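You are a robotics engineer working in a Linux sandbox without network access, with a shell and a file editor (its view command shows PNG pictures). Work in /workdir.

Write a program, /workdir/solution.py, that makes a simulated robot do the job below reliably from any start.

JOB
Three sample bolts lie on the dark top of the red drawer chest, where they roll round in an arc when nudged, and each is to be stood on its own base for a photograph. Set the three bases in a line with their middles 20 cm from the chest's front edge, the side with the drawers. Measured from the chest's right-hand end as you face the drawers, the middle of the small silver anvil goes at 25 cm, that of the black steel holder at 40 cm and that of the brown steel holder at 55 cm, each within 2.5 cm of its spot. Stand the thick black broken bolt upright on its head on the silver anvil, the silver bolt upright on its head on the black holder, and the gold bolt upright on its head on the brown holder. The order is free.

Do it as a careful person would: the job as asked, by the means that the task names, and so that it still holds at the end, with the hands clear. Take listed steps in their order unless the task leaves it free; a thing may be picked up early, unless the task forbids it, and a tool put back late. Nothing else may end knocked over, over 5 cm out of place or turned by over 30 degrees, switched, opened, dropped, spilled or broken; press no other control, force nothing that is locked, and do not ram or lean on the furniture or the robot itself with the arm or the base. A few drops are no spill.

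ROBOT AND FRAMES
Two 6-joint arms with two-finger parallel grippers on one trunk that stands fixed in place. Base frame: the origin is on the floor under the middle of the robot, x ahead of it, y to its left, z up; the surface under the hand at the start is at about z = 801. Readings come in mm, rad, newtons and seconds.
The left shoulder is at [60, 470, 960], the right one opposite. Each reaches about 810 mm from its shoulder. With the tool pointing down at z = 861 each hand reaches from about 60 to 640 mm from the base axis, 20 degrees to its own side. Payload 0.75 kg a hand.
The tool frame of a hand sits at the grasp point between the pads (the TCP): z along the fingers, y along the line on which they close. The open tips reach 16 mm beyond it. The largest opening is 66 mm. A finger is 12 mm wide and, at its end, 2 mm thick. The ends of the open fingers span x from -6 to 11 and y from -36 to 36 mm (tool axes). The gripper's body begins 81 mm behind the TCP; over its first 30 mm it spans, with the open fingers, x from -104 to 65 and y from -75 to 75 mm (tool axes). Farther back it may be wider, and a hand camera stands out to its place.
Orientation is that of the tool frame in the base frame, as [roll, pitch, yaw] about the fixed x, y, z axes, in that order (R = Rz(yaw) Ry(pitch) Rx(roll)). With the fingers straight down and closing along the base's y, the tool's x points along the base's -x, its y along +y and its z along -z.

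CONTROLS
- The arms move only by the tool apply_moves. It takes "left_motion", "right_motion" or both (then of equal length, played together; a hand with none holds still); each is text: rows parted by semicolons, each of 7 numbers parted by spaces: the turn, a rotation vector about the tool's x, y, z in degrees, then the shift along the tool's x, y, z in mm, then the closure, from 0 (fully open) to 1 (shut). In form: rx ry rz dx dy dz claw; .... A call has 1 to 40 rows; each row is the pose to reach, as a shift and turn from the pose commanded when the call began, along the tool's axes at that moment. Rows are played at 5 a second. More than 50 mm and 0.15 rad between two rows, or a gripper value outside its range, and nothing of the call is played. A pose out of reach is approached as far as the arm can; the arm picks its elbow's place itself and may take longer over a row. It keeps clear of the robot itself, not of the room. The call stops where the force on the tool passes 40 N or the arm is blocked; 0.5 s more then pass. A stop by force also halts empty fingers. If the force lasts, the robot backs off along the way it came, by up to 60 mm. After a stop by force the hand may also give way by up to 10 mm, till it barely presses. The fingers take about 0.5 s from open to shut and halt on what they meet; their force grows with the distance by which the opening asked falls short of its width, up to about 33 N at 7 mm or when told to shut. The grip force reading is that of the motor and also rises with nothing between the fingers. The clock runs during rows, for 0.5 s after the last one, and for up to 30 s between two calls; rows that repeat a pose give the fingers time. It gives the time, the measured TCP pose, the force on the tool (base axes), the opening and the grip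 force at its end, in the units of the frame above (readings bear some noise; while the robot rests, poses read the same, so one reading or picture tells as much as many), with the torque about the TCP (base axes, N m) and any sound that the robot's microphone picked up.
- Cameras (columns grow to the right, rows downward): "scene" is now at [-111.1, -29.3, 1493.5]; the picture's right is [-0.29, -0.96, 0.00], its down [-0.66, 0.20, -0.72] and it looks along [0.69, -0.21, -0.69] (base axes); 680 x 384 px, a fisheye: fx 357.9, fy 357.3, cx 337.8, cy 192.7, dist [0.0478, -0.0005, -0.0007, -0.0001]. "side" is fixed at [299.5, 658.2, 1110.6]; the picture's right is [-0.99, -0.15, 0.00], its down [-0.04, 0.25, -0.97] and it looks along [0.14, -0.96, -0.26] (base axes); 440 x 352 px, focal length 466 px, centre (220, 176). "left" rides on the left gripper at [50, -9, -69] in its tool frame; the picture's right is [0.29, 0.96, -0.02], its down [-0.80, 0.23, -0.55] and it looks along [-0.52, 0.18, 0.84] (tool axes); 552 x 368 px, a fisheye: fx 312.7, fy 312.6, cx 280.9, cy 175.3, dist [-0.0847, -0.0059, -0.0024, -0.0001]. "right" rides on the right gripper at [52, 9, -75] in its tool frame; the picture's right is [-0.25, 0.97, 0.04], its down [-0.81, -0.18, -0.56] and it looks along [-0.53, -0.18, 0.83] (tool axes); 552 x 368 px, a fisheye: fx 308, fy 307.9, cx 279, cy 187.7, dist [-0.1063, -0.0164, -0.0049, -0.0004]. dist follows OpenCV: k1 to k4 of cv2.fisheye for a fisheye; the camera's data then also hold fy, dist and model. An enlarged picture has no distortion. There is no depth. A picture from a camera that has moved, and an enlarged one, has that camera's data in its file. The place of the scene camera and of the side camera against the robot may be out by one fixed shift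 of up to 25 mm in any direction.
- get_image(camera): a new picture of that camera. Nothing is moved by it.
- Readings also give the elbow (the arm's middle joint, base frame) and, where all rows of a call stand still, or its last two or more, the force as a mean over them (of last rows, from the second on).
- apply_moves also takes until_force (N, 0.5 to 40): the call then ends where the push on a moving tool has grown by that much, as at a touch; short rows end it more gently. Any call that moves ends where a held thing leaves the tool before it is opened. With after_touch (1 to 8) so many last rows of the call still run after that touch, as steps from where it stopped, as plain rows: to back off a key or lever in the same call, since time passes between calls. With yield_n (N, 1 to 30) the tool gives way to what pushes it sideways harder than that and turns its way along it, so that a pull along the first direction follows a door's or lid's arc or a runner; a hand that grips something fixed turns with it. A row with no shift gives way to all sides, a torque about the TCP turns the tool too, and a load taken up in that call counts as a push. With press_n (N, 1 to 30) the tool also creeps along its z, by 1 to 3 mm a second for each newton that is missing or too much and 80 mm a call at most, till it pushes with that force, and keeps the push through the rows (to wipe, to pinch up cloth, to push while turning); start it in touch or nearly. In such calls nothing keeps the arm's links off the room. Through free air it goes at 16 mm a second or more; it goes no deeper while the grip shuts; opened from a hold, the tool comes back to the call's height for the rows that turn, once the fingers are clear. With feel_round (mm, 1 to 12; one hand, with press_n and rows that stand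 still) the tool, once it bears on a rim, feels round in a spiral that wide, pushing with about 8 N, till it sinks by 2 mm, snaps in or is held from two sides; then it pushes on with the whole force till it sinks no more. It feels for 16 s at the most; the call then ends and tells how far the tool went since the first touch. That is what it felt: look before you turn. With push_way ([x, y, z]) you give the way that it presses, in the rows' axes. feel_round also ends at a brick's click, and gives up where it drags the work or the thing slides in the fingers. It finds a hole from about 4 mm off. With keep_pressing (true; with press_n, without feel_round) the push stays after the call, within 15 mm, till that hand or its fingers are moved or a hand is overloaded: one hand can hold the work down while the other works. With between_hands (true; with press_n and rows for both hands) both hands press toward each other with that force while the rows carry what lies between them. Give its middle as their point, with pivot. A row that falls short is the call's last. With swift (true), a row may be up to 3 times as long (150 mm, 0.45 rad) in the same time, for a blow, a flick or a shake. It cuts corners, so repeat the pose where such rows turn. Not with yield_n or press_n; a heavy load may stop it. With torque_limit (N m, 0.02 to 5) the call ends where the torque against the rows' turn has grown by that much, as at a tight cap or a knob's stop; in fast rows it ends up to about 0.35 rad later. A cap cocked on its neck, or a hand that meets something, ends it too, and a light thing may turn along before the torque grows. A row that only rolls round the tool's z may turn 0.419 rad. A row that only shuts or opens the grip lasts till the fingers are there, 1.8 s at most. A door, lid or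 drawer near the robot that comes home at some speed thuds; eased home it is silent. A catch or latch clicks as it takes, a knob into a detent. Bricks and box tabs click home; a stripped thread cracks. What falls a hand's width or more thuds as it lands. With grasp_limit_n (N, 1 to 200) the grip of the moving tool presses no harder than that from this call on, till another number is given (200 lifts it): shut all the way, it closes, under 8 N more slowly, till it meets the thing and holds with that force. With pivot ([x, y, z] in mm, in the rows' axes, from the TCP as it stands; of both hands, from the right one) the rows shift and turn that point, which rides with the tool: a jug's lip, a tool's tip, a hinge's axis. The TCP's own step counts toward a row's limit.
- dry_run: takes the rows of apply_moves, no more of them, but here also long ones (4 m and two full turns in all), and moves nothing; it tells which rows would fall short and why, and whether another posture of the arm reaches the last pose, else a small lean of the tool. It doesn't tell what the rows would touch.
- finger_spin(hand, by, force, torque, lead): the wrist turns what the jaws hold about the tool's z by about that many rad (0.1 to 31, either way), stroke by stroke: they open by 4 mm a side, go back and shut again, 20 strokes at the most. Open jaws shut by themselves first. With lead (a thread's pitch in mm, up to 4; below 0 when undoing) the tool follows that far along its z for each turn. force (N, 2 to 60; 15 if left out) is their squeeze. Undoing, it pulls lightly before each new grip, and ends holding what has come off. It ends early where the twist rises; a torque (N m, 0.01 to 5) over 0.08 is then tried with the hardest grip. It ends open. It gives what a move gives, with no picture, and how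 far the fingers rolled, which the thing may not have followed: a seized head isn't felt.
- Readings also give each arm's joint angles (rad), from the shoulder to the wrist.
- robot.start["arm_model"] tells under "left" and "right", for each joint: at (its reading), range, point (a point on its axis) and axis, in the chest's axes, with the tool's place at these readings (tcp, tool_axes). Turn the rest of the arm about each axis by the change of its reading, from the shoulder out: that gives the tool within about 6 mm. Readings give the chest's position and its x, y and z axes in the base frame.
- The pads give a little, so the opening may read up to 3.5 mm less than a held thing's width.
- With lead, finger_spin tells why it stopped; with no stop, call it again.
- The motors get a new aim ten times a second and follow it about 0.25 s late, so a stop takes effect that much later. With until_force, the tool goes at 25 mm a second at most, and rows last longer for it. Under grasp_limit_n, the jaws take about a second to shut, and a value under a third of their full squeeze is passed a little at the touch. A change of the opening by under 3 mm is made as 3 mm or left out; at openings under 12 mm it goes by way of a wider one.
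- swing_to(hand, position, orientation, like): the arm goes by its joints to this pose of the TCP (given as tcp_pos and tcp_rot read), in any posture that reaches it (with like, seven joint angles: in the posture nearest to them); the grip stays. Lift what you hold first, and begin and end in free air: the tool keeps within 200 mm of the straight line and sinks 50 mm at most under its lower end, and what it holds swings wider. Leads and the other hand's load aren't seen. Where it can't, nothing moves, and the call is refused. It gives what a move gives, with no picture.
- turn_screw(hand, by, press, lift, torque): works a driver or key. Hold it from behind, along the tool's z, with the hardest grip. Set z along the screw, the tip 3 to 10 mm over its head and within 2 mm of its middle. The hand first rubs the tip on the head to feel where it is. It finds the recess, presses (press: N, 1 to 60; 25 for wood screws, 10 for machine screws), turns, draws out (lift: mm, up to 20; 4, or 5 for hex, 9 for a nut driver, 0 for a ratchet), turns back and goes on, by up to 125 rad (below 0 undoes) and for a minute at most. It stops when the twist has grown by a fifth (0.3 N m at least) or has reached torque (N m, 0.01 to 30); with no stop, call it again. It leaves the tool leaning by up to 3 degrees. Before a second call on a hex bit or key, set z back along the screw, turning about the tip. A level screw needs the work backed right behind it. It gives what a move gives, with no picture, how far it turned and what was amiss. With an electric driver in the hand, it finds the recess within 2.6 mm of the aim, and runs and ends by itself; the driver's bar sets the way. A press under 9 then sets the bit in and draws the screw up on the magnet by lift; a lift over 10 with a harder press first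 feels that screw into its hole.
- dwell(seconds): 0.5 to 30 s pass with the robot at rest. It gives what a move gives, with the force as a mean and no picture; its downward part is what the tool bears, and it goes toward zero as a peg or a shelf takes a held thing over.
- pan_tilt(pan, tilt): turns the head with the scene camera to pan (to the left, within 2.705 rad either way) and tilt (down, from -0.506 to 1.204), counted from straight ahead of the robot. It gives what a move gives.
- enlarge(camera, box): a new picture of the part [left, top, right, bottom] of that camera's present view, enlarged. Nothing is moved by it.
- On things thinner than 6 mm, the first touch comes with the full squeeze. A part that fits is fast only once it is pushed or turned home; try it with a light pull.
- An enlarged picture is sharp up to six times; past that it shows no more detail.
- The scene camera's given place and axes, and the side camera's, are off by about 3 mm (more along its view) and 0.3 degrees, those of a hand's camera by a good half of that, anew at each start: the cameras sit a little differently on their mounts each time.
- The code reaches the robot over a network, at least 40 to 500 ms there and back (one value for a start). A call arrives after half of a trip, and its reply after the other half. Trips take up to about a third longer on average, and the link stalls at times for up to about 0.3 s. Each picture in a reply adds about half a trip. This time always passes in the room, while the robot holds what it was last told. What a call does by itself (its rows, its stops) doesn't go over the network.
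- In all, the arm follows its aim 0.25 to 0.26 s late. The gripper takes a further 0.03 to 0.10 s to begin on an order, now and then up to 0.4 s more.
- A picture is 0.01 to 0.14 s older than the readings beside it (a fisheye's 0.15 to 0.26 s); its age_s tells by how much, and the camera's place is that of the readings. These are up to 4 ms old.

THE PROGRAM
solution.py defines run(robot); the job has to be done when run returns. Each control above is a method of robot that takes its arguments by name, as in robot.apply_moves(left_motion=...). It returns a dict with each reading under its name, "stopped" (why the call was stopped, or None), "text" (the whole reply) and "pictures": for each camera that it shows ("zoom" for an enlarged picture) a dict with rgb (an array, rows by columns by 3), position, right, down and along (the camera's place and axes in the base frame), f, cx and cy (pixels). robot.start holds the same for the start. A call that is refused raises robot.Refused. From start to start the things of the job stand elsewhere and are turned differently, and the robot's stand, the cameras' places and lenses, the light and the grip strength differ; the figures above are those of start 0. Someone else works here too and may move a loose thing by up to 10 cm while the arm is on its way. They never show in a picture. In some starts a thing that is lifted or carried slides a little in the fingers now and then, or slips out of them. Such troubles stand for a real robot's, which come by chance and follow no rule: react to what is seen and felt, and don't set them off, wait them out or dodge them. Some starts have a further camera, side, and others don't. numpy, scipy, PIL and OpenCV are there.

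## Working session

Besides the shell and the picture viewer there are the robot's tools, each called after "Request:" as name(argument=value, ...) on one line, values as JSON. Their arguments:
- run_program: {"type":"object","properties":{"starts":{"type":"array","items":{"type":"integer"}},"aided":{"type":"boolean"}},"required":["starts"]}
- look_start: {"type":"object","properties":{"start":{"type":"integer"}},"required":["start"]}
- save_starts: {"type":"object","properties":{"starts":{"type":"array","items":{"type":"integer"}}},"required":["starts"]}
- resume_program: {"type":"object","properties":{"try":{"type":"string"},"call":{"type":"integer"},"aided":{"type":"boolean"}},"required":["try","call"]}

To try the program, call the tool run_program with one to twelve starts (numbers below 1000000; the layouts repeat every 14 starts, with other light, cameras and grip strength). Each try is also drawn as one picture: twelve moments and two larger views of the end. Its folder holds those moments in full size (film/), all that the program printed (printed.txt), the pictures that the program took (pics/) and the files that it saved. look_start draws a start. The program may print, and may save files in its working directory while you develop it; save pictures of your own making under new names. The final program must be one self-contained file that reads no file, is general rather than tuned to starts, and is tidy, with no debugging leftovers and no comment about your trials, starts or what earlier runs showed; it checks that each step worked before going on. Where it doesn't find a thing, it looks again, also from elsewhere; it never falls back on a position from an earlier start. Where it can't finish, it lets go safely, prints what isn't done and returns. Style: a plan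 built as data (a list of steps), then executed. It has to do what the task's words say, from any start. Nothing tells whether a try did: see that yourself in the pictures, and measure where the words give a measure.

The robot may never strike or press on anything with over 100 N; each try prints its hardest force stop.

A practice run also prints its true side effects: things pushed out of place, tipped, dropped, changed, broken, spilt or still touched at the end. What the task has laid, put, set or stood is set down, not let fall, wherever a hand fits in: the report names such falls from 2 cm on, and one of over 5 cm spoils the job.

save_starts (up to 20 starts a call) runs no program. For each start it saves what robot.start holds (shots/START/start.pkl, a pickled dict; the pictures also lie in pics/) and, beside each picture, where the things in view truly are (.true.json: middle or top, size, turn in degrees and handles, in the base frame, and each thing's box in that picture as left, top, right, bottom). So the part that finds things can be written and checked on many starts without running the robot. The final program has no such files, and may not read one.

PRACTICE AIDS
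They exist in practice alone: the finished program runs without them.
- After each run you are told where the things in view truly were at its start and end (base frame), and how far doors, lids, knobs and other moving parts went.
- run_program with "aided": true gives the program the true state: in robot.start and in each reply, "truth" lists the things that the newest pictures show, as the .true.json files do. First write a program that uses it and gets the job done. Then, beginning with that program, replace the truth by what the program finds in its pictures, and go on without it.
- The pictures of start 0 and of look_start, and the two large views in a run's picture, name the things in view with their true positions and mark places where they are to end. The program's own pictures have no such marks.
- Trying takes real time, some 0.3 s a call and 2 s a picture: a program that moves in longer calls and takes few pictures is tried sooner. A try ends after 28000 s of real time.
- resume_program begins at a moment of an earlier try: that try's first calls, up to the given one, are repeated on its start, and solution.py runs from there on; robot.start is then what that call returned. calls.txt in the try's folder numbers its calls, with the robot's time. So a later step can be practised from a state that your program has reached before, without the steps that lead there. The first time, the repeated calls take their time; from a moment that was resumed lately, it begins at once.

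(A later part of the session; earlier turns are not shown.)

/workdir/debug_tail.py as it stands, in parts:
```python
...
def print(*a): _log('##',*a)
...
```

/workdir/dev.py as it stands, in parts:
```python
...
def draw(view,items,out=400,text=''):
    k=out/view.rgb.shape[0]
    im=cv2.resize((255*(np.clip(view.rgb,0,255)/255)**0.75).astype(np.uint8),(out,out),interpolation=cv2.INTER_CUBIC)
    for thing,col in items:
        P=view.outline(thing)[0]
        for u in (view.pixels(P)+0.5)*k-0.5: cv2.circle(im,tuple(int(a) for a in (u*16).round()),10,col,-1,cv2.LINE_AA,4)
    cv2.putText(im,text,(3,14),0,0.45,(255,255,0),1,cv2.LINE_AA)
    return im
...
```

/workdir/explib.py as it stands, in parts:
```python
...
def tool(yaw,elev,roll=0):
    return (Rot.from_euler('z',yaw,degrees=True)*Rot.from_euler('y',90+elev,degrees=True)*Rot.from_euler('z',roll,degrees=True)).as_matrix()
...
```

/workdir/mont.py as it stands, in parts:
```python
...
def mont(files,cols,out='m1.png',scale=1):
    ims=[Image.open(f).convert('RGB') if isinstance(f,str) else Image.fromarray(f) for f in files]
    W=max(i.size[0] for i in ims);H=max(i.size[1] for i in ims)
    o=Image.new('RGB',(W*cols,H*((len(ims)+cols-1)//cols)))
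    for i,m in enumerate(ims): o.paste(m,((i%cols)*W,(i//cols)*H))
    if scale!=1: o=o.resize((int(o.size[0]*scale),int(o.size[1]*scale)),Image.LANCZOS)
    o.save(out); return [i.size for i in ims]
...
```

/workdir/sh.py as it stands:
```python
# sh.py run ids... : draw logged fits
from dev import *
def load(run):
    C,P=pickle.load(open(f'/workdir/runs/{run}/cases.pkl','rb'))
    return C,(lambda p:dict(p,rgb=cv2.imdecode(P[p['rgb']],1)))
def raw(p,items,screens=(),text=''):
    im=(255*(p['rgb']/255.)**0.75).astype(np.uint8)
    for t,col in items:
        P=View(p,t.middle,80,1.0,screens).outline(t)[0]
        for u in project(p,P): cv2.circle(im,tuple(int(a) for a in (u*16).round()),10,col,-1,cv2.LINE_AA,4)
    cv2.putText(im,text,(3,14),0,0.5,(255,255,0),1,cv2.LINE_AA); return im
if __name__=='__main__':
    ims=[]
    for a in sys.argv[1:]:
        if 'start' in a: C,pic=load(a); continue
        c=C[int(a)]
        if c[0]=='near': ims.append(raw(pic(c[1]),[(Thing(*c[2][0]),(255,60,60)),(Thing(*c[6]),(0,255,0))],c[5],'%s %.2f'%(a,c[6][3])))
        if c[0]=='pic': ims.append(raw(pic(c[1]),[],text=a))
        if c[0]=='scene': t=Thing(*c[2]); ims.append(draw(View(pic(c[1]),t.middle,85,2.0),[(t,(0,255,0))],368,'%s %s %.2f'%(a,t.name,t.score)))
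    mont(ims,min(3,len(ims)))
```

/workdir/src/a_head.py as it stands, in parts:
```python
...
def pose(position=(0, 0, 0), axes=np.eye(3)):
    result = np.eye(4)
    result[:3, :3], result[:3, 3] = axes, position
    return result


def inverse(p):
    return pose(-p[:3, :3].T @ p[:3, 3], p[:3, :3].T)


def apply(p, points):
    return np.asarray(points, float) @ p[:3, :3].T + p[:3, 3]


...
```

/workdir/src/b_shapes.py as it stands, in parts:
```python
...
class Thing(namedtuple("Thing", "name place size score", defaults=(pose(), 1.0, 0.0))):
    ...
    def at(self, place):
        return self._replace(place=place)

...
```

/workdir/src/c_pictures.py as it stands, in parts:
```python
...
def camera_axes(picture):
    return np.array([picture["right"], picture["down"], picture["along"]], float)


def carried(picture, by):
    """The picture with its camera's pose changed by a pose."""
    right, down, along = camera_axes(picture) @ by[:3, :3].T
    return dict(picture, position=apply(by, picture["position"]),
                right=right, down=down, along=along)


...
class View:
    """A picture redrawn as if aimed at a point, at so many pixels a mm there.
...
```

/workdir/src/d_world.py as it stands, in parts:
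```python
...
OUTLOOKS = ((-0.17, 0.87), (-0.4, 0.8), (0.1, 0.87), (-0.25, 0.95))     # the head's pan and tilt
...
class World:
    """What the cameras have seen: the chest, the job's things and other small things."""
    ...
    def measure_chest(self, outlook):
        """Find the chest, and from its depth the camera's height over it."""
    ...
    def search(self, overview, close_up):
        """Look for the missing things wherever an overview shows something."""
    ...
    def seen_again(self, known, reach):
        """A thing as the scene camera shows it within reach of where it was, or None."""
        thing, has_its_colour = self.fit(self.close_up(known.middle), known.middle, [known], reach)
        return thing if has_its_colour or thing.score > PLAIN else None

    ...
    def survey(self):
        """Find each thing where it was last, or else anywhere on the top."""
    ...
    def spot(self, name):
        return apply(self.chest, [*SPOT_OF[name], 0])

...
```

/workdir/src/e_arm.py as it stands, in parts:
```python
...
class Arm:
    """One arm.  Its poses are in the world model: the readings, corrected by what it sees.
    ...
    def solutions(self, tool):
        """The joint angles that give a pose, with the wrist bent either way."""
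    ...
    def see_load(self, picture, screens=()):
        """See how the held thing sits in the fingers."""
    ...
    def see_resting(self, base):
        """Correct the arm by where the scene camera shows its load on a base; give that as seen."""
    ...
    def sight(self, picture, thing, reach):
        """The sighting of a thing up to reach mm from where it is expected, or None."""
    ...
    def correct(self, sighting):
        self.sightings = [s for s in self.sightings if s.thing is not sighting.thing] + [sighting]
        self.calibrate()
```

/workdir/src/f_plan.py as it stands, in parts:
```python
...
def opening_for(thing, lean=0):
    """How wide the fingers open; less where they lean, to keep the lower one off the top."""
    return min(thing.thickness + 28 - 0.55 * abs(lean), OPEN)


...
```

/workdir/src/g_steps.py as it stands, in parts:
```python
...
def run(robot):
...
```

Request:
run_program(starts=[200,201,202,203,204,205,206])

```text
start 200: the program ran to its end; ended at 413 s after 383 calls; force stops 0; side effects: none; picture: runs/024_start200/film.png
truly, at the start (base frame, mm): threaded bolt holder middle [538.0, -70.0, 827.0], turned -21.0 degrees; fixture chest top top [500.0, 350.0, 803.0], turned -94.0 degrees; m-twenty hex bolt middle [406.0, -265.0, 815.0], turned -94.0 degrees; small spare anvil middle [576.0, -516.0, 826.0], turned 112.0 degrees; broken bolt middle [420.0, -447.0, 818.0], turned -94.0 degrees; threaded bolt holder middle [614.0, 75.0, 823.0], turned -52.0 degrees; m-twenty hex bolt middle [453.0, 152.0, 815.0], turned -94.0 degrees; m-sixteen wedges drawer middle [425.0, 129.0, 684.0], slid to 0.0 (shut 0.0, open 240.0); m-sixteen washer middle [543.0, -396.0, 804.0], turned -83.0 degrees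; m-twenty wedges drawer middle [395.0, -320.0, 684.0], slid to 0.0 (shut 0.0, open 240.0)
truly, at the end (base frame, mm): threaded bolt holder middle [500.0, -150.0, 827.0], turned -24.0 degrees; fixture chest top top [500.0, 350.0, 803.0], turned -94.0 degrees; m-twenty hex bolt middle [501.0, -151.0, 887.0], turned -61.0 degrees; small spare anvil middle [490.0, -300.0, 826.0], turned 147.0 degrees; broken bolt middle [491.0, -300.0, 892.0], turned -74.0 degrees; threaded bolt holder middle [511.0, -4.0, 823.0], turned -62.0 degrees; m-twenty hex bolt middle [511.0, -4.0, 880.0], turned -136.0 degrees; impact record sheet middle [503.0, 550.0, 803.0], its own corners [[379.0, 417.0, 803.0], [587.0, 389.0, 803.0], [627.0, 683.0, 803.0], [419.0, 711.0, 803.0]], 100% lying open; m-sixteen washer middle [543.0, -396.0, 804.0], turned -83.0 degrees; m-twelve wedges drawer middle [454.0, 578.0, 684.0], slid to 0.0 (shut 0.0, open 240.0); m-twenty wedges drawer middle [395.0, -320.0, 684.0], slid to 0.0 (shut 0.0, open 240.0)
truly, parts that move: m-sixteen wedges drawer slides from 0 (shut) to 240 (open) mm: 0 at the start, 0 to 0 on the way, 0 at the end; m-twenty wedges drawer slides from 0 (shut) to 240 (open) mm: 0 at the start, 0 to 0 on the way, 0 at the end; m-twelve wedges drawer slides from 0 (shut) to 240 (open) mm: 0 at the start, 0 to 0 on the way, 0 at the end; m-twenty holders drawer slides from 0 (shut) to 240 (open) mm: 0 at the start, 0 to 0 on the way, 0 at the end; m-sixteen holders drawer slides from 0 (shut) to 240 (open) mm: 0 at the start, 0 to 0 on the way, 0 at the end
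set the black holder on its spot
set the brown holder on its spot
move the gold bolt to a handier place
stand the gold bolt on the brown holder
stand the silver bolt on the black holder
set the anvil on its spot
stand the broken bolt on the anvil
Done: each bolt stands on its base.

start 201: the program ran to its end; ended at 378 s after 330 calls; force stops 0; side effects: none; picture: runs/024_start201/film.png
truly, at the start (base frame, mm): threaded bolt holder middle [489.0, -75.0, 830.0], turned -138.0 degrees; fixture chest top top [473.0, 357.0, 807.0], turned -90.0 degrees; m-twenty hex bolt middle [418.0, -263.0, 820.0], turned -90.0 degrees; small spare anvil middle [589.0, -498.0, 831.0], turned 100.0 degrees; broken bolt middle [444.0, -443.0, 822.0], turned -90.0 degrees; threaded bolt holder middle [621.0, 153.0, 827.0], turned 2.0 degrees; m-twenty hex bolt middle [439.0, 157.0, 820.0], turned -90.0 degrees; m-sixteen wedges drawer middle [412.0, 132.0, 688.0], slid to 0.0 (shut 0.0, open 240.0); m-twenty wedges drawer middle [364.0, -318.0, 688.0], slid to 46.7 (shut 0.0, open 240.0); m-sixteen washer middle [622.0, -356.0, 808.0], turned -109.0 degrees
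truly, at the end (base frame, mm): threaded bolt holder middle [504.0, -142.0, 830.0], turned -146.0 degrees; fixture chest top top [473.0, 357.0, 807.0], turned -90.0 degrees; m-twenty hex bolt middle [505.0, -142.0, 890.0], turned -50.0 degrees; small spare anvil middle [502.0, -294.0, 831.0], turned 142.0 degrees; broken bolt middle [502.0, -293.0, 898.0], turned -65.0 degrees; threaded bolt holder middle [504.0, 7.0, 827.0], turned -13.0 degrees; m-twenty hex bolt middle [503.0, 6.0, 882.0], turned -125.0 degrees; impact record sheet middle [463.0, 557.0, 807.0], its own corners [[348.0, 416.0, 807.0], [557.0, 401.0, 807.0], [579.0, 697.0, 807.0], [369.0, 712.0, 807.0]], 100% lying open; m-twelve wedges drawer middle [413.0, 582.0, 688.0], slid to 0.0 (shut 0.0, open 240.0); wedge test plate middle [365.0, -435.0, 663.0], turned -90.0 degrees; m-twenty wedges drawer middle [364.0, -318.0, 688.0], slid to 46.7 (shut 0.0, open 240.0); wedge test plate middle [370.0, -323.0, 662.0], turned -90.0 degrees; m-sixteen washer middle [622.0, -356.0, 808.0], turned -109.0 degrees
truly, parts that move: m-sixteen wedges drawer slides from 0 (shut) to 240 (open) mm: 0 at the start, 0 to 0 on the way, 0 at the end; m-twenty wedges drawer slides from 0 (shut) to 240 (open) mm: 46.7 at the start, 46.7 to 46.7 on the way, 46.7 at the end; m-twelve wedges drawer slides from 0 (shut) to 240 (open) mm: 0 at the start, 0 to 0 on the way, 0 at the end; m-twenty holders drawer slides from 0 (shut) to 240 (open) mm: 0 at the start, 0 to 0 on the way, 0 at the end; m-sixteen holders drawer slides from 0 (shut) to 240 (open) mm: 0 at the start, 0 to 0 on the way, 0 at the end
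set the black holder on its spot
set the brown holder on its spot
stand the gold bolt on the brown holder
stand the silver bolt on the black holder
set the anvil on its spot
stand the broken bolt on the anvil
Done: each bolt stands on its base.

start 202: the program ran to its end; ended at 389 s after 349 calls; force stops 0; side effects: none; picture: runs/024_start202/film.png
truly, at the start (base frame, mm): threaded bolt holder middle [543.0, -84.0, 819.0], turned -109.0 degrees; fixture chest top top [452.0, 339.0, 795.0], turned -92.0 degrees; m-twenty hex bolt middle [381.0, -279.0, 807.0], turned -92.0 degrees; small spare anvil middle [491.0, -478.0, 817.0], turned 77.0 degrees; broken bolt middle [403.0, -460.0, 810.0], turned -92.0 degrees; threaded bolt holder middle [508.0, 126.0, 815.0], turned -65.0 degrees; m-twenty hex bolt middle [413.0, 140.0, 807.0], turned -92.0 degrees; impact record sheet middle [448.0, 539.0, 795.0], its own corners [[329.0, 402.0, 795.0], [538.0, 381.0, 795.0], [567.0, 677.0, 795.0], [358.0, 697.0, 795.0]], 100% lying open; m-twelve wedges drawer middle [355.0, 567.0, 676.0], slid to 42.7 (shut 0.0, open 240.0); wedge test plate middle [377.0, 683.0, 648.0], turned -92.0 degrees; m-sixteen washer middle [599.0, -343.0, 796.0], turned -50.0 degrees; wedge test plate middle [376.0, 460.0, 651.0], turned -92.0 degrees; m-twenty wedges drawer middle [373.0, -334.0, 676.0], slid to 0.0 (shut 0.0, open 240.0); wiping rag middle [462.0, 987.0, 798.0], its own corners [[375.0, 1103.0, 799.0], [363.0, 886.0, 799.0], [542.0, 874.0, 799.0], [554.0, 1091.0, 799.0]], 100% lying open; cloth tray middle [460.0, 989.0, 805.0], turned -92.0 degrees
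truly, at the end (base frame, mm): threaded bolt holder middle [471.0, -158.0, 819.0], turned -114.0 degrees; fixture chest top top [452.0, 339.0, 795.0], turned -92.0 degrees; m-twenty hex bolt middle [471.0, -157.0, 879.0], turned -49.0 degrees; small spare anvil middle [466.0, -310.0, 817.0], turned 96.0 degrees; broken bolt middle [467.0, -309.0, 882.0], turned -50.0 degrees; threaded bolt holder middle [479.0, -12.0, 815.0], turned -76.0 degrees; m-twenty hex bolt middle [478.0, -13.0, 871.0], turned -138.0 degrees; impact record sheet middle [448.0, 539.0, 795.0], its own corners [[329.0, 402.0, 795.0], [538.0, 381.0, 795.0], [567.0, 677.0, 795.0], [358.0, 697.0, 795.0]], 100% lying open; m-twelve wedges drawer middle [355.0, 567.0, 676.0], slid to 42.7 (shut 0.0, open 240.0); m-twenty wedges drawer middle [373.0, -334.0, 676.0], slid to 0.0 (shut 0.0, open 240.0); m-sixteen washer middle [599.0, -343.0, 796.0], turned -50.0 degrees; wedge test plate middle [377.0, 683.0, 648.0], turned -92.0 degrees
truly, parts that move: m-twelve wedges drawer slides from 0 (shut) to 240 (open) mm: 42.7 at the start, 42.7 to 42.7 on the way, 42.7 at the end; m-twenty wedges drawer slides from 0 (shut) to 240 (open) mm: 0 at the start, 0 to 0 on the way, 0 at the end; m-twenty holders drawer slides from 0 (shut) to 240 (open) mm: 0 at the start, 0 to 0 on the way, 0 at the end; m-sixteen wedges drawer slides from 0 (shut) to 240 (open) mm: 0 at the start, 0 to 0 on the way, 0 at the end; m-sixteen holders drawer slides from 0 (shut) to 240 (open) mm: 0 at the start, 0 to 0 on the way, 0 at the end; m-twenty washers drawer slides from 0 (shut) to 240 (open) mm: 47.7 at the start, 47.7 to 47.7 on the way, 47.7 at the end
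set the black holder on its spot
the right hand does not see the black holder where it was
set the black holder on its spot
set the brown holder on its spot
stand the gold bolt on the brown holder
stand the silver bolt on the black holder
set the anvil on its spot
stand the broken bolt on the anvil
Done: each bolt stands on its base.

start 203: the program ran to its end; ended at 566 s after 473 calls; force stops 0; side effects: holder tipped; threaded bolt holder was let fall 4 cm into its place; picture: runs/024_start203/film.png
truly, at the start (base frame, mm): threaded bolt holder middle [578.0, 54.0, 831.0], turned 120.0 degrees; fixture chest top top [457.0, 424.0, 807.0], turned -88.0 degrees; m-twenty hex bolt middle [430.0, -197.0, 820.0], turned -88.0 degrees; small spare anvil middle [557.0, -426.0, 830.0], turned -149.0 degrees; broken bolt middle [464.0, -376.0, 822.0], turned -88.0 degrees; threaded bolt holder middle [549.0, 206.0, 827.0], turned -86.0 degrees; m-twenty hex bolt middle [432.0, 223.0, 820.0], turned -88.0 degrees; m-sixteen wedges drawer middle [406.0, 197.0, 688.0], slid to 0.0 (shut 0.0, open 240.0); m-twenty wedges drawer middle [426.0, -253.0, 688.0], slid to 0.0 (shut 0.0, open 240.0); m-sixteen washer middle [592.0, -325.0, 809.0], turned -120.0 degrees
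truly, at the end (base frame, mm): threaded bolt holder middle [553.0, -18.0, 828.0], turned 129.0 degrees; fixture chest top top [457.0, 424.0, 807.0], turned -88.0 degrees; m-twenty hex bolt middle [430.0, -197.0, 820.0], turned -88.0 degrees; small spare anvil middle [516.0, -222.0, 830.0], turned -125.0 degrees; broken bolt middle [519.0, -221.0, 895.0], turned -60.0 degrees; threaded bolt holder middle [504.0, 76.0, 827.0], turned -95.0 degrees; m-twenty hex bolt middle [505.0, 76.0, 883.0], turned -109.0 degrees; impact record sheet middle [438.0, 624.0, 807.0], its own corners [[330.0, 478.0, 807.0], [539.0, 472.0, 807.0], [547.0, 769.0, 807.0], [338.0, 775.0, 808.0]], 100% lying open; m-twelve wedges drawer middle [387.0, 646.0, 688.0], slid to 0.0 (shut 0.0, open 240.0); m-sixteen washer middle [592.0, -325.0, 809.0], turned -120.0 degrees; m-twenty wedges drawer middle [426.0, -253.0, 688.0], slid to 0.0 (shut 0.0, open 240.0)
truly, parts that move: m-sixteen wedges drawer slides from 0 (shut) to 240 (open) mm: 0 at the start, 0 to 0 on the way, 0 at the end; m-twenty wedges drawer slides from 0 (shut) to 240 (open) mm: 0 at the start, 0 to 0 on the way, 0 at the end; m-twelve wedges drawer slides from 0 (shut) to 240 (open) mm: 0 at the start, 0 to 0 on the way, 0 at the end; m-sixteen holders drawer slides from 0 (shut) to 240 (open) mm: 0 at the start, 0 to 0 on the way, 0 at the end; m-twenty holders drawer slides from 0 (shut) to 240 (open) mm: 0 at the start, 0 to 0 on the way, 0 at the end
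move the black holder to a handier place
set the black holder on its spot
the black holder is no longer in the right hand
the right arm stopped: stopped in row 1 (right hand): the held thing left the tool; the commanded pose is now the measured one
set the brown holder on its spot
stand the gold bolt on the brown holder
the gold bolt is not where the plan expects it
stand the gold bolt on the brown holder
the left hand does not get to the gold bolt
stand the gold bolt on the brown holder
the left hand does not see the gold bolt where it was
stand the gold bolt on the brown holder
the left hand does not see the gold bolt where it was
stand the gold bolt on the brown holder
the left hand does not see the gold bolt where it was
stand the gold bolt on the brown holder
set the anvil on its spot
the right arm stopped: stopped in row 3 (right hand): the held thing left the tool; the commanded pose is now the measured one
set the anvil on its spot
stand the broken bolt on the anvil
Not done: the black holder does not stand on its spot; the silver bolt does not stand on its base

start 204: the program ran to its end; ended at 399 s after 352 calls; force stops 0; side effects: none; picture: runs/024_start204/film.png
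truly, at the start (base frame, mm): threaded bolt holder middle [433.0, -21.0, 822.0], turned -113.0 degrees; fixture chest top top [433.0, 363.0, 799.0], turned -90.0 degrees; m-twenty hex bolt middle [376.0, -257.0, 812.0], turned -90.0 degrees; small spare anvil middle [568.0, -449.0, 823.0], turned -60.0 degrees; broken bolt middle [401.0, -437.0, 815.0], turned -90.0 degrees; threaded bolt holder middle [532.0, 109.0, 819.0], turned 145.0 degrees; m-twenty hex bolt middle [398.0, 163.0, 812.0], turned -90.0 degrees; m-sixteen wedges drawer middle [334.0, 138.0, 680.0], slid to 37.3 (shut 0.0, open 240.0); m-sixteen washer middle [554.0, -294.0, 801.0], turned -53.0 degrees; wedge test plate middle [341.0, 255.0, 653.0], turned -90.0 degrees; m-twenty wedges drawer middle [369.0, -312.0, 680.0], slid to 0.0 (shut 0.0, open 240.0)
truly, at the end (base frame, mm): threaded bolt holder middle [461.0, -135.0, 822.0], turned -123.0 degrees; fixture chest top top [433.0, 363.0, 799.0], turned -90.0 degrees; m-twenty hex bolt middle [462.0, -135.0, 882.0], turned -51.0 degrees; small spare anvil middle [464.0, -287.0, 823.0], turned 15.0 degrees; broken bolt middle [466.0, -287.0, 889.0], turned -82.0 degrees; threaded bolt holder middle [463.0, 14.0, 819.0], turned 134.0 degrees; m-twenty hex bolt middle [464.0, 13.0, 874.0], turned -138.0 degrees; impact record sheet middle [424.0, 563.0, 800.0], its own corners [[308.0, 423.0, 800.0], [517.0, 407.0, 799.0], [540.0, 703.0, 800.0], [330.0, 719.0, 800.0]], 100% lying open; m-twelve wedges drawer middle [348.0, 588.0, 680.0], slid to 25.5 (shut 0.0, open 240.0); m-sixteen washer middle [554.0, -294.0, 801.0], turned -53.0 degrees; m-twenty wedges drawer middle [369.0, -312.0, 680.0], slid to 0.0 (shut 0.0, open 240.0);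 wedge test plate middle [341.0, 255.0, 653.0], turned -90.0 degrees
truly, parts that move: m-sixteen wedges drawer slides from 0 (shut) to 240 (open) mm: 37.3 at the start, 37.3 to 37.3 on the way, 37.3 at the end; m-twenty wedges drawer slides from 0 (shut) to 240 (open) mm: 0 at the start, 0 to 0 on the way, 0 at the end; m-twelve wedges drawer slides from 0 (shut) to 240 (open) mm: 25.5 at the start, 25.5 to 25.5 on the way, 25.5 at the end; m-twenty holders drawer slides from 0 (shut) to 240 (open) mm: 0 at the start, 0 to 0 on the way, 0 at the end; m-sixteen holders drawer slides from 0 (shut) to 240 (open) mm: 47.1 at the start, 47.1 to 47.1 on the way, 47.1 at the end; m-sixteen washers drawer slides from 0 (shut) to 240 (open) mm: 46 at the start, 46 to 46 on the way, 46 at the end
set the black holder on its spot
set the brown holder on its spot
stand the gold bolt on the brown holder
stand the silver bolt on the black holder
set the anvil on its spot
stand the broken bolt on the anvil
Done: each bolt stands on its base.

start 205: the program ran to its end; ended at 364 s after 316 calls; force stops 0; side effects: none; picture: runs/024_start205/film.png
truly, at the start (base frame, mm): threaded bolt holder middle [559.0, -19.0, 820.0], turned -144.0 degrees; fixture chest top top [445.0, 433.0, 796.0], turned -86.0 degrees; m-twenty hex bolt middle [437.0, -189.0, 809.0], turned -86.0 degrees; small spare anvil middle [526.0, -279.0, 817.0], turned 120.0 degrees; broken bolt middle [476.0, -367.0, 811.0], turned -86.0 degrees; threaded bolt holder middle [567.0, 243.0, 816.0], turned -141.0 degrees; m-twenty hex bolt middle [426.0, 231.0, 809.0], turned -86.0 degrees; m-twenty wedges drawer middle [434.0, -244.0, 677.0], slid to 0.0 (shut 0.0, open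 240.0); m-sixteen washer middle [641.0, -210.0, 797.0], turned -59.0 degrees; m-sixteen wedges drawer middle [363.0, 202.0, 677.0], slid to 38.3 (shut 0.0, open 240.0); wedge test plate middle [388.0, 98.0, 652.0], turned -86.0 degrees; wedge test plate middle [374.0, 204.0, 651.0], turned -86.0 degrees
truly, at the end (base frame, mm): threaded bolt holder middle [514.0, -64.0, 820.0], turned -141.0 degrees; fixture chest top top [445.0, 433.0, 796.0], turned -86.0 degrees; m-twenty hex bolt middle [516.0, -64.0, 881.0], turned -50.0 degrees; small spare anvil middle [525.0, -211.0, 817.0], turned 130.0 degrees; broken bolt middle [526.0, -211.0, 880.0], turned -60.0 degrees; threaded bolt holder middle [503.0, 84.0, 816.0], turned -172.0 degrees; m-twenty hex bolt middle [505.0, 83.0, 873.0], turned -133.0 degrees; impact record sheet middle [421.0, 632.0, 796.0], its own corners [[316.0, 483.0, 796.0], [526.0, 484.0, 796.0], [525.0, 781.0, 796.0], [315.0, 780.0, 796.0]], 100% lying open; m-twelve wedges drawer middle [369.0, 653.0, 677.0], slid to 0.0 (shut 0.0, open 240.0); wedge test plate middle [361.0, 319.0, 650.0], turned -86.0 degrees; m-twenty wedges drawer middle [434.0, -244.0, 677.0], slid to 0.0 (shut 0.0, open 240.0)
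truly, parts that move: m-twenty wedges drawer slides from 0 (shut) to 240 (open) mm: 0 at the start, 0 to 0 on the way, 0 at the end; m-sixteen wedges drawer slides from 0 (shut) to 240 (open) mm: 38.3 at the start, 38.3 to 38.3 on the way, 38.3 at the end; m-twelve wedges drawer slides from 0 (shut) to 240 (open) mm: 0 at the start, 0 to 0 on the way, 0 at the end; m-twenty holders drawer slides from 0 (shut) to 240 (open) mm: 0 at the start, 0 to 0 on the way, 0 at the end; m-sixteen holders drawer slides from 0 (shut) to 240 (open) mm: 0 at the start, 0 to 0 on the way, 0 at the end
set the black holder on its spot
set the brown holder on its spot
stand the gold bolt on the brown holder
stand the silver bolt on the black holder
set the anvil on its spot
stand the broken bolt on the anvil
Done: each bolt stands on its base.

start 206: the program ran to its end; ended at 385 s after 347 calls; force stops 0; side effects: none; picture: runs/024_start206/film.png
truly, at the start (base frame, mm): threaded bolt holder middle [592.0, 34.0, 824.0], turned -105.0 degrees; fixture chest top top [413.0, 398.0, 799.0], turned -84.0 degrees; m-twenty hex bolt middle [428.0, -224.0, 812.0], turned -84.0 degrees; small spare anvil middle [564.0, -303.0, 821.0], turned -56.0 degrees; broken bolt middle [473.0, -400.0, 815.0], turned -84.0 degrees; threaded bolt holder middle [473.0, 121.0, 820.0], turned 87.0 degrees; m-twenty hex bolt middle [401.0, 196.0, 812.0], turned -84.0 degrees; impact record sheet middle [381.0, 596.0, 800.0], its own corners [[282.0, 444.0, 800.0], [492.0, 452.0, 799.0], [480.0, 749.0, 800.0], [271.0, 740.0, 800.0]], 100% lying open; m-twelve wedges drawer middle [329.0, 616.0, 680.0], slid to 0.0 (shut 0.0, open 240.0); wiping rag middle [334.0,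 1041.0, 803.0], its own corners [[232.0, 1144.0, 803.0], [250.0, 928.0, 803.0], [430.0, 941.0, 803.0], [412.0, 1157.0, 803.0]], 100% lying open; cloth tray middle [332.0, 1043.0, 809.0], turned -84.0 degrees
truly, at the end (base frame, mm): threaded bolt holder middle [505.0, -94.0, 824.0], turned -127.0 degrees; fixture chest top top [413.0, 398.0, 799.0], turned -84.0 degrees; m-twenty hex bolt middle [505.0, -93.0, 884.0], turned -49.0 degrees; small spare anvil middle [517.0, -240.0, 821.0], turned -45.0 degrees; broken bolt middle [518.0, -239.0, 886.0], turned -60.0 degrees; threaded bolt holder middle [483.0, 57.0, 820.0], turned 77.0 degrees; m-twenty hex bolt middle [483.0, 56.0, 877.0], turned -129.0 degrees; impact record sheet middle [381.0, 596.0, 800.0], its own corners [[282.0, 444.0, 800.0], [492.0, 452.0, 799.0], [480.0, 749.0, 800.0], [271.0, 740.0, 800.0]], 100% lying open; m-twelve wedges drawer middle [329.0, 616.0, 680.0], slid to 0.0 (shut 0.0, open 240.0); wedge test plate middle [410.0, -398.0, 656.0], turned -84.0 degrees; m-twenty wedges drawer middle [396.0, -282.0, 680.0], slid to 31.4 (shut 0.0, open 240.0); wedge test plate middle [402.0, -287.0, 654.0], turned -84.0 degrees
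truly, parts that move: m-twelve wedges drawer slides from 0 (shut) to 240 (open) mm: 0 at the start, 0 to 0 on the way, 0 at the end; m-twenty wedges drawer slides from 0 (shut) to 240 (open) mm: 31.4 at the start, 31.4 to 31.4 on the way, 31.4 at the end; m-twenty holders drawer slides from 0 (shut) to 240 (open) mm: 0 at the start, 0 to 0 on the way, 0 at the end; m-sixteen wedges drawer slides from 0 (shut) to 240 (open) mm: 0 at the start, 0 to 0 on the way, 0 at the end; m-sixteen holders drawer slides from 0 (shut) to 240 (open) mm: 0 at the start, 0 to 0 on the way, 0 at the end; m-sixteen washers drawer slides from 0 (shut) to 240 (open) mm: 0 at the start, 0 to 0 on the way, 0 at the end; m-twenty washers drawer slides from 0 (shut) to 240 (open) mm: 0 at the start, 0 to 0 on the way, 0 at the end
set the black holder on its spot
set the brown holder on its spot
stand the gold bolt on the brown holder
stand the silver bolt on the black holder
set the anvil on its spot
stand the broken bolt on the anvil
Done: each bolt stands on its base.
```

View /workdir/runs/024_start203/film.png

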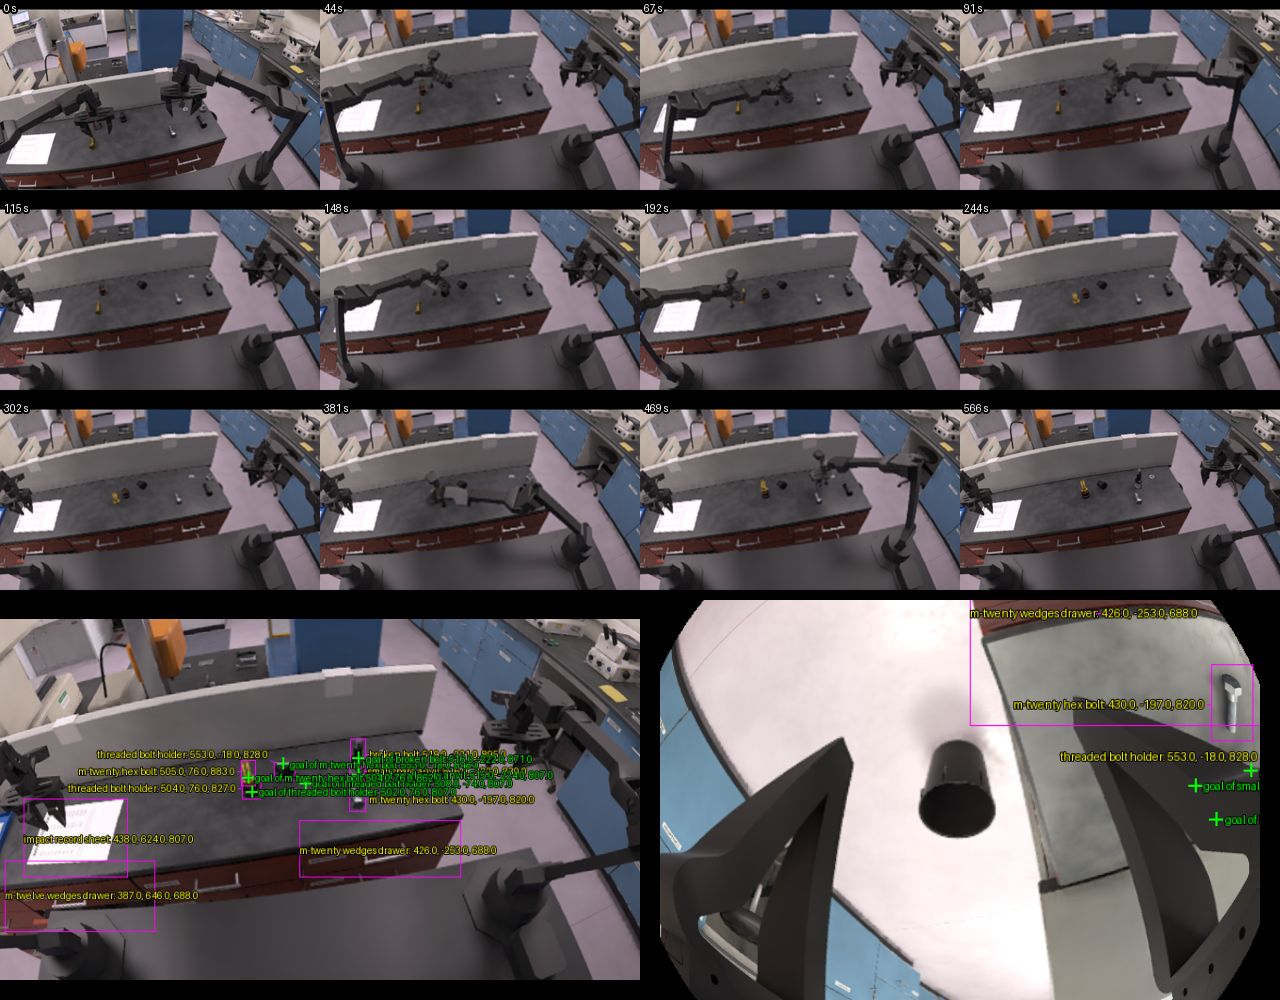

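```bash
cd /workdir && awk '{printf "%s:%s:%s ", $1,$2,substr($4,1,3)}' runs/024_start203/calls.txt | cut -c1-3600 | cut -c600-; echo; ls runs/024_start203/pics/*.png | sed 's|.*/||; s/.png//' | tr '\n' ' '; cat mont.py
```

```text
i 53:81.4:swi 54:81.5:enl 55:81.9:enl 56:82.3:enl 57:82.7:enl 58:83.1:enl 59:84.6:app 60:86.1:swi 61:87.5:swi 62:88.6:dwe 63:88.7:get 64:89.2:enl 65:90.6:app 66:92.4:app 67:93.5:dwe 68:93.7:get 69:95.3:app 70:96.4:dwe 71:96.5:get 72:98.2:app 73:99.3:dwe 74:99.5:get 75:101.0:app 76:102.7:app 77:103.9:app 78:105.0:dwe 79:105.1:get 80:106.3:swi 81:107.4:dwe 82:107.5:get 83:108.6:app 84:110.8:app 85:112.0:app 86:113.5:swi 87:114.9:swi 88:115.0:enl 89:115.4:enl 90:115.7:enl 91:116.1:enl 92:116.6:enl 93:117.8:enl 94:118.1:enl 95:124.4:app 96:125.7:swi 97:127.0:swi 98:128.1:dwe 99:128.2:get 100:130.4:app 101:131.5:dwe 102:131.6:get 103:133.3:app 104:134.4:dwe 105:134.5:get 106:136.2:app 107:137.3:dwe 108:137.4:get 109:139.0:app 110:140.7:app 111:142.1:app 112:143.2:dwe 113:143.3:get 114:144.7:swi 115:145.8:dwe 116:145.9:get 117:147.6:app 118:148.6:app 119:149.6:app 120:150.7:app 121:151.7:app 122:152.7:app 123:153.7:app 124:154.7:app 125:155.5:app 126:156.9:app 127:158.3:app 128:159.8:app 129:162.6:app 130:163.9:swi 131:165.4:swi 132:165.5:enl 133:165.9:enl 134:166.2:enl 135:166.7:enl 136:167.1:enl 137:168.7:app 138:170.1:swi 139:171.5:swi 140:172.7:dwe 141:172.8:get 142:175.2:app 143:176.3:dwe 144:176.5:get 145:178.2:app 146:179.3:dwe 147:179.4:get 148:181.1:app 149:182.2:dwe 150:182.3:get 151:184.0:app 152:185.6:app 153:186.8:app 154:187.9:dwe 155:188.0:get 156:189.2:swi 157:190.8:swi 158:192.3:swi 159:193.8:swi 160:195.0:dwe 161:195.1:get 162:195.7:enl 163:197.8:app 164:198.8:app 165:200.8:app 166:201.9:dwe 167:202.0:get 168:203.4:app 169:204.4:app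 170:205.4:app 171:206.4:app 172:207.5:dwe 173:207.6:get 174:209.0:app 175:210.0:app 176:211.0:app 177:211.8:app 178:212.9:dwe 179:213.1:get 180:213.4:enl 181:215.3:app 182:216.7:app 183:218.2:app 184:221.0:app 185:222.5:swi 186:224.0:swi 187:225.5:swi 188:225.6:enl 189:226.0:enl 190:226.3:enl 191:226.7:enl 192:227.2:enl 193:228.1:enl 194:229.4:enl 195:231.3:enl 196:231.8:enl 197:232.2:enl 198:232.6:enl 199:233.1:enl 200:243.6:app 201:245.3:swi 202:246.6:swi 203:247.7:dwe 204:247.8:get 205:248.3:enl 206:250.6:app 207:252.6:app 208:253.7:dwe 209:253.9:get 210:255.4:app 211:256.4:app 212:257.5:dwe 213:257.6:get 214:259.2:app 215:260.3:dwe 216:260.4:get 217:262.1:app 218:263.2:dwe 219:263.3:get 220:264.8:app 221:265.9:dwe 222:266.0:get 223:267.4:app 224:268.5:dwe 225:268.6:get 226:271.2:app 227:272.5:swi 228:274.0:swi 229:274.1:enl 230:274.5:enl 231:274.8:enl 232:275.3:enl 233:285.2:app 234:286.6:swi 235:287.9:swi 236:289.0:dwe 237:289.1:get 238:289.6:enl 239:291.6:app 240:293.4:app 241:294.6:dwe 242:294.7:get 243:297.2:app 244:298.5:app 245:299.8:swi 246:301.2:swi 247:301.3:enl 248:301.7:enl 249:302.0:enl 250:302.5:enl 251:312.5:app 252:313.9:swi 253:315.2:swi 254:316.3:dwe 255:316.4:get 256:316.9:enl 257:318.9:app 258:320.7:app 259:321.8:dwe 260:322.0:get 261:324.5:app 262:325.7:app 263:327.0:swi 264:328.5:swi 265:328.6:enl 266:328.9:enl 267:329.5:enl 268:329.9:enl 269:339.9:app 270:341.3:swi 271:342.7:swi 27

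000_left 000_right 000_scene 000_side 006_scene 007_zoom 008_zoom 009_zoom 010_zoom 011_zoom 012_zoom 013_zoom 014_zoom 015_zoom 021_left 022_zoom 027_left 031_left 034_left 041_left 045_left 063_zoom 064_zoom 065_zoom 066_zoom 067_zoom 073_right 074_zoom 079_right 083_right 086_right 092_right 095_right 103_zoom 104_zoom 105_zoom 106_zoom 107_zoom 108_zoom 109_zoom 115_left 119_left 122_left 125_left 131_left 134_left 153_zoom 154_zoom 155_zoom 156_zoom 157_zoom 163_left 166_left 169_left 173_left 178_left 185_left 186_zoom 191_left 198_left 204_left 205_zoom 214_zoom 215_zoom 216_zoom 217_zoom 219_zoom 220_zoom 221_zoom 222_zoom 223_zoom 224_zoom 225_zoom 226_zoom 232_left 233_zoom 237_left 242_left 245_left 248_left 251_left 254_left 259_zoom 260_zoom 261_zoom 262_zoom 268_left 269_zoom 273_left 278_zoom 279_zoom 281_zoom 282_zoom 287_left 288_zoom 293_left 298_zoom 299_zoom 300_zoom 301_zoom 307_left 311_zoom 312_zoom 313_zoom 314_zoom 320_right 323_right 326_right 329_right 335_right 340_right 346_right 349_right 352_right 361_right 362_zoom 369_zoom 370_zoom 371_zoom 372_zoom 377_right 380_right 383_right 386_right 394_zoom 395_zoom 396_zoom 397_zoom 398_zoom 400_zoom 405_right 408_right 411_right 414_right 419_right 423_right 439_zoom 440_zoom 441_zoom 442_zoom 448_right 451_right 454_right 457_right 462_right 468_right 475_right 480_right 485_right 490_right 498_right 499_zoom 509_zoom 510_zoom 511_zoom 512_zoom 513_zoom 514_zoom 515_zoom 516_zoom import sys
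from PIL import Image
def mont(files,cols,out='m1.png',scale=1):
    ims=[Image.open(f).convert('RGB') if isinstance(f,str) else Image.fromarray(f) for f in files]
    W=max(i.size[0] for i in ims);H=max(i.size[1] for i in ims)
    o=Image.new('RGB',(W*cols,H*((len(ims)+cols-1)//cols)))
    for i,m in enumerate(ims): o.paste(m,((i%cols)*W,(i//cols)*H))
    if scale!=1: o=o.resize((int(o.size[0]*scale),int(o.size[1]*scale)),Image.LANCZOS)
    o.save(out); return [i.size for i in ims]
if __name__=='__main__':
    print(mont(sys.argv[3:],int(sys.argv[1]),scale=float(sys.argv[2])))
```

```bash
cd /workdir/runs/024_start203/pics && python - <<'EOF'
import cv2,sys,numpy as np
sys.path.insert(0,'/workdir'); from mont import mont
def g(n):
    im=cv2.imread(n+'.png')[...,::-1]; im=(255*(im/255.)**0.7).astype(np.uint8)
    if 'zoom' in n: im=cv2.resize(im[110:-110],(552,368))
    cv2.putText(im,n,(3,16),0,0.6,(255,255,0),1,cv2.LINE_AA); return im
mont([g(n) for n in '092_right 095_right 109_zoom 178_left 185_left 191_left 198_left 204_left 205_zoom'.split()],3,'/workdir/m1.png')
EOF
```

```text
(no output)
```

View /workdir/m1.png

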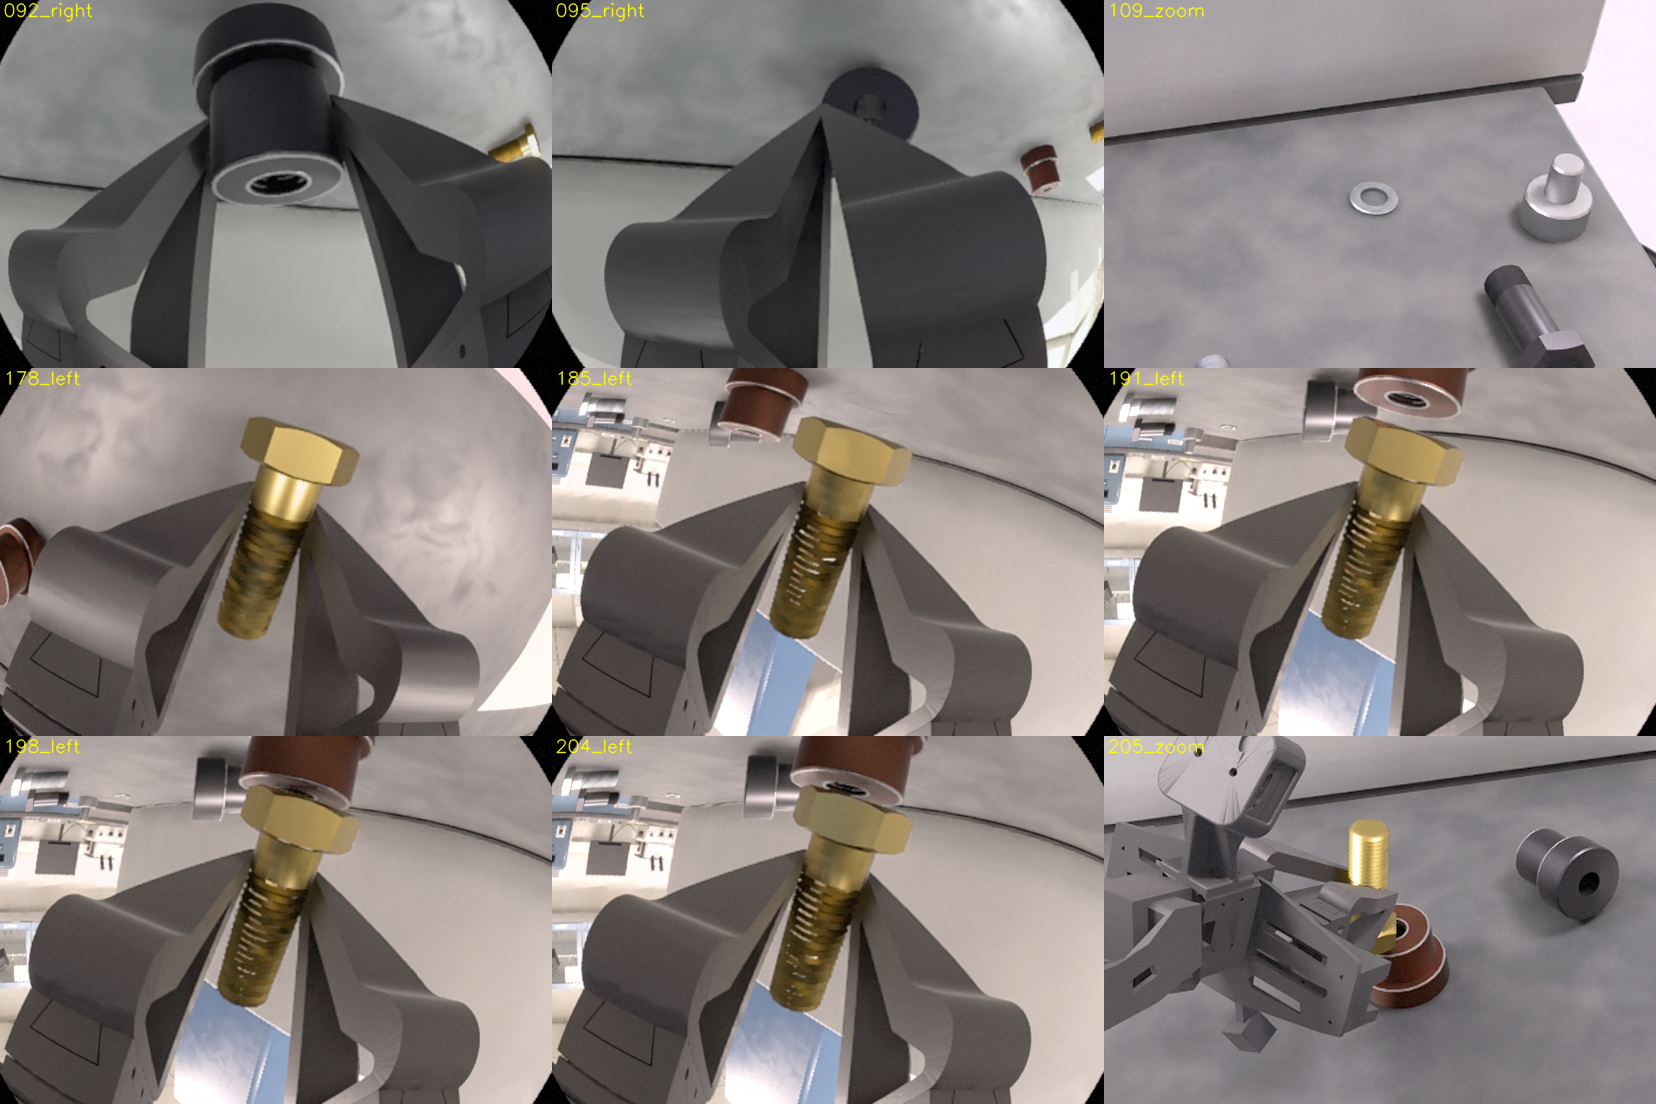

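Request:
save_starts(starts=[203])

```text
shots/203: start.pkl, pics/000_scene.true.json, pics/000_right.true.json, pics/000_left.true.json, pics/000_side.true.json
```

```bash
cd /workdir && cat > replay.py <<'EOF'
from sh import *
import json
def P(run,n):
    f=glob.glob(f'runs/{run}/pics/{n:03d}_*.png')[0] if isinstance(n,int) else f'runs/{run}/pics/{n}.png'
    p=json.load(open(f[:-3]+'json')); p['rgb']=cv2.imread(f)[...,::-1].copy(); return p
class Rep:
    def __init__(s,run): s.run=run; s.n=5; s.start=pickle.load(open('shots/%s/start.pkl'%run.split('start')[1],'rb'))
    def pan_tilt(s,**k): pass
    dwell=pan_tilt
    def get_image(s,**k):
        s.n+=1
        while not glob.glob(f'runs/{s.run}/pics/{s.n:03d}_*.png'): s.n+=1
        p=P(s.run,s.n); return {'pictures':{'zoom':p,'scene':p}}
    enlarge=get_image
cam=lambda p:pose(p['position'],Rotation.from_matrix(camera_axes(p).T).as_matrix())
def hand(arm,n):
    r=arm.robot
    if not hasattr(arm,'mount'): arm.mount=inverse(arm.reading)@cam(P(r.run,'000_'+arm.side))
    p=P(r.run,n); arm.reading=cam(p)@inverse(arm.mount); z=Arm(r,arm.world,arm.side)
    arm.joints=min(z.solutions(arm.reading),key=lambda q:abs(q[3]))
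    return carried(p,arm.tool@inverse(arm.reading))
def take_pics(arm,t,ns):
    arm.width=opening_for(t); arm.load=None
    for n,reach in zip(ns,(48,20,12,10,10,10)):
        s=arm.sight(hand(arm,n),t,reach)
        if s: d=apply(arm.tool,s.seen.middle)-t.middle; arm.correct(s); print(n,t.name,'%.2f'%s.seen.score,d,np.degrees(arm.offsets),arm.shift)
        else: print(n,'not seen')
    return s
EOF
cat > t35.py <<'EOF'
from replay import *
r=Rep('024_start203'); w=World(r); w.measure_chest(OUTLOOKS[0]); w.survey(); L=Arm(r,w,'left')
print({n:round(t.size,3) for n,t in w.things.items()})
take_pics(L,w.things['black holder'],(21,27,31,34))
r.n=102; del w.things['black holder']; w.close_ups=[carried(P(r.run,n),w.camera_shift) for n in (103,104,105,106,107,109)]; w.search(carried(P(r.run,108),w.camera_shift),w.close_up)
pickle.dump((w.chest,[tuple(t) for t in w.things.values()],w.clutter),open('w203a.pkl','wb'))
print([(t.name,round(t.score,2),apply(inverse(w.chest),t.foot),t.axis) for t in w.things.values() if 'black' in t.name])
take_pics(L,w.things['brown holder'],(115,119,122,125))
w.close_ups=[carried(P(r.run,n),w.camera_shift) for n in range(153,158)]
b=w.things['brown holder']=w.seen_again(w.things['brown holder'].at(pose(w.spot('brown holder'))),30)
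L.load=take_pics(L,w.things.pop('gold bolt'),(163,166,169,173)).seen; L.width=18.5
ims=[]
for n,reach in ((178,0),(185,30),(191,6),(198,6),(204,0)):
    p=hand(L,n); L.see_load(p)
    if reach:
        s=L.sight(p,b,reach); items=[(b,(255,60,60)),(L.held,(0,200,255))]
        if s: f=s.seen.at(L.tool@s.seen.place); items.append((f,(0,255,0))); L.correct(s); print(n,'%.2f'%f.score,f.middle-b.middle,np.degrees(f.axis[:2]),'foot-top',L.held.foot-b.top)
        else: print(n,'not seen','foot-top',L.held.foot-b.top)
        ims.append(cv2.resize(raw(p,items)[:150,120:400],None,fx=2,fy=2))
r.n=204; h=L.held; b2=L.see_resting(b); print(L.held.foot-b2.top,L.sightings[-1].thing.name,b2.score)
ims.append(draw(View(w.close_ups[-1],h.middle,70,2.0),[(h,(255,60,60)),(b2,(0,255,0))],300))
mont(ims,2)
EOF
python t35.py
```

```text
{'brown holder': np.float64(0.976), 'black holder': np.float64(0.975), 'anvil': np.float64(1.014), 'broken bolt': np.float64(1.0), 'silver bolt': np.float64(1.0), 'gold bolt': np.float64(1.0)}
21 black holder 0.71 [ -9.03 -16.99   7.65] [ 0.93  0.15  0.26 -1.57 -0.24 -2.34] [ 5.16 11.75 -5.16]
27 black holder 0.75 [-0.06  1.1  -0.46] [ 0.92  0.17  0.24 -1.77 -0.29 -2.31] [ 5.44 11.18 -4.69]
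31 black holder 0.75 [0.36 0.85 0.2 ] [ 0.89  0.19  0.25 -1.74 -0.4  -2.15] [ 5.09 10.8  -4.84]
34 black holder 0.72 [0.17 0.69 0.12] [ 0.88  0.21  0.23 -1.7  -1.07 -2.11] [ 3.7  11.81 -6.27]
[('black holder', np.float64(0.6), array([228.64, 441.92,  25.31]), array([ 0.8 ,  0.56, -0.19]))]
115 brown holder 0.72 [ 0.42 -5.41  1.38] [ 0.75  0.17  0.36 -0.4  -0.68 -3.94] [ 5.28 12.72 -5.37]
119 brown holder 0.80 [-0.65  1.44  0.77] [ 0.74  0.2   0.31 -1.04 -0.71 -3.17] [ 6.33 12.77 -6.28]
122 brown holder 0.82 [-0.06  0.74 -0.13] [ 0.77  0.21  0.23 -1.47 -0.79 -2.66] [ 5.83 12.85 -6.76]
125 brown holder 0.81 [-0.31  0.62  0.13] [ 0.75  0.23  0.17 -1.56 -0.76 -2.49] [ 6.09 12.61 -7.02]
163 gold bolt 0.65 [ -0.32 -11.62  -4.46] [ 0.29  0.17 -0.22  0.07  0.39 -4.93] [ 6.98 16.2  -4.6 ]
166 gold bolt 0.70 [-0.03  0.49  0.75] [ 0.32  0.21 -0.01 -0.09 -0.03 -4.63] [ 6.71 16.46 -3.89]
169 gold bolt 0.71 [ 0.03  0.63 -0.08] [ 0.39  0.24  0.1  -0.23 -0.26 -4.48] [ 6.41 15.88 -2.99]
173 gold bolt 0.71 [-0.35  0.37  0.41] [ 0.4   0.25  0.18 -0.28 -0.53 -4.26] [ 6.35 15.82 -2.83]
185 0.65 [-15.28  26.9  -17.07] [  6.57 -13.89] foot-top [-22.66  81.78   1.6 ]
191 not seen foot-top [-1.56  0.66 13.78]
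198 not seen foot-top [ 1.6  -0.43  3.04]
[ 1.66 -0.55  4.32] brown holder 0.6818556076417396
```

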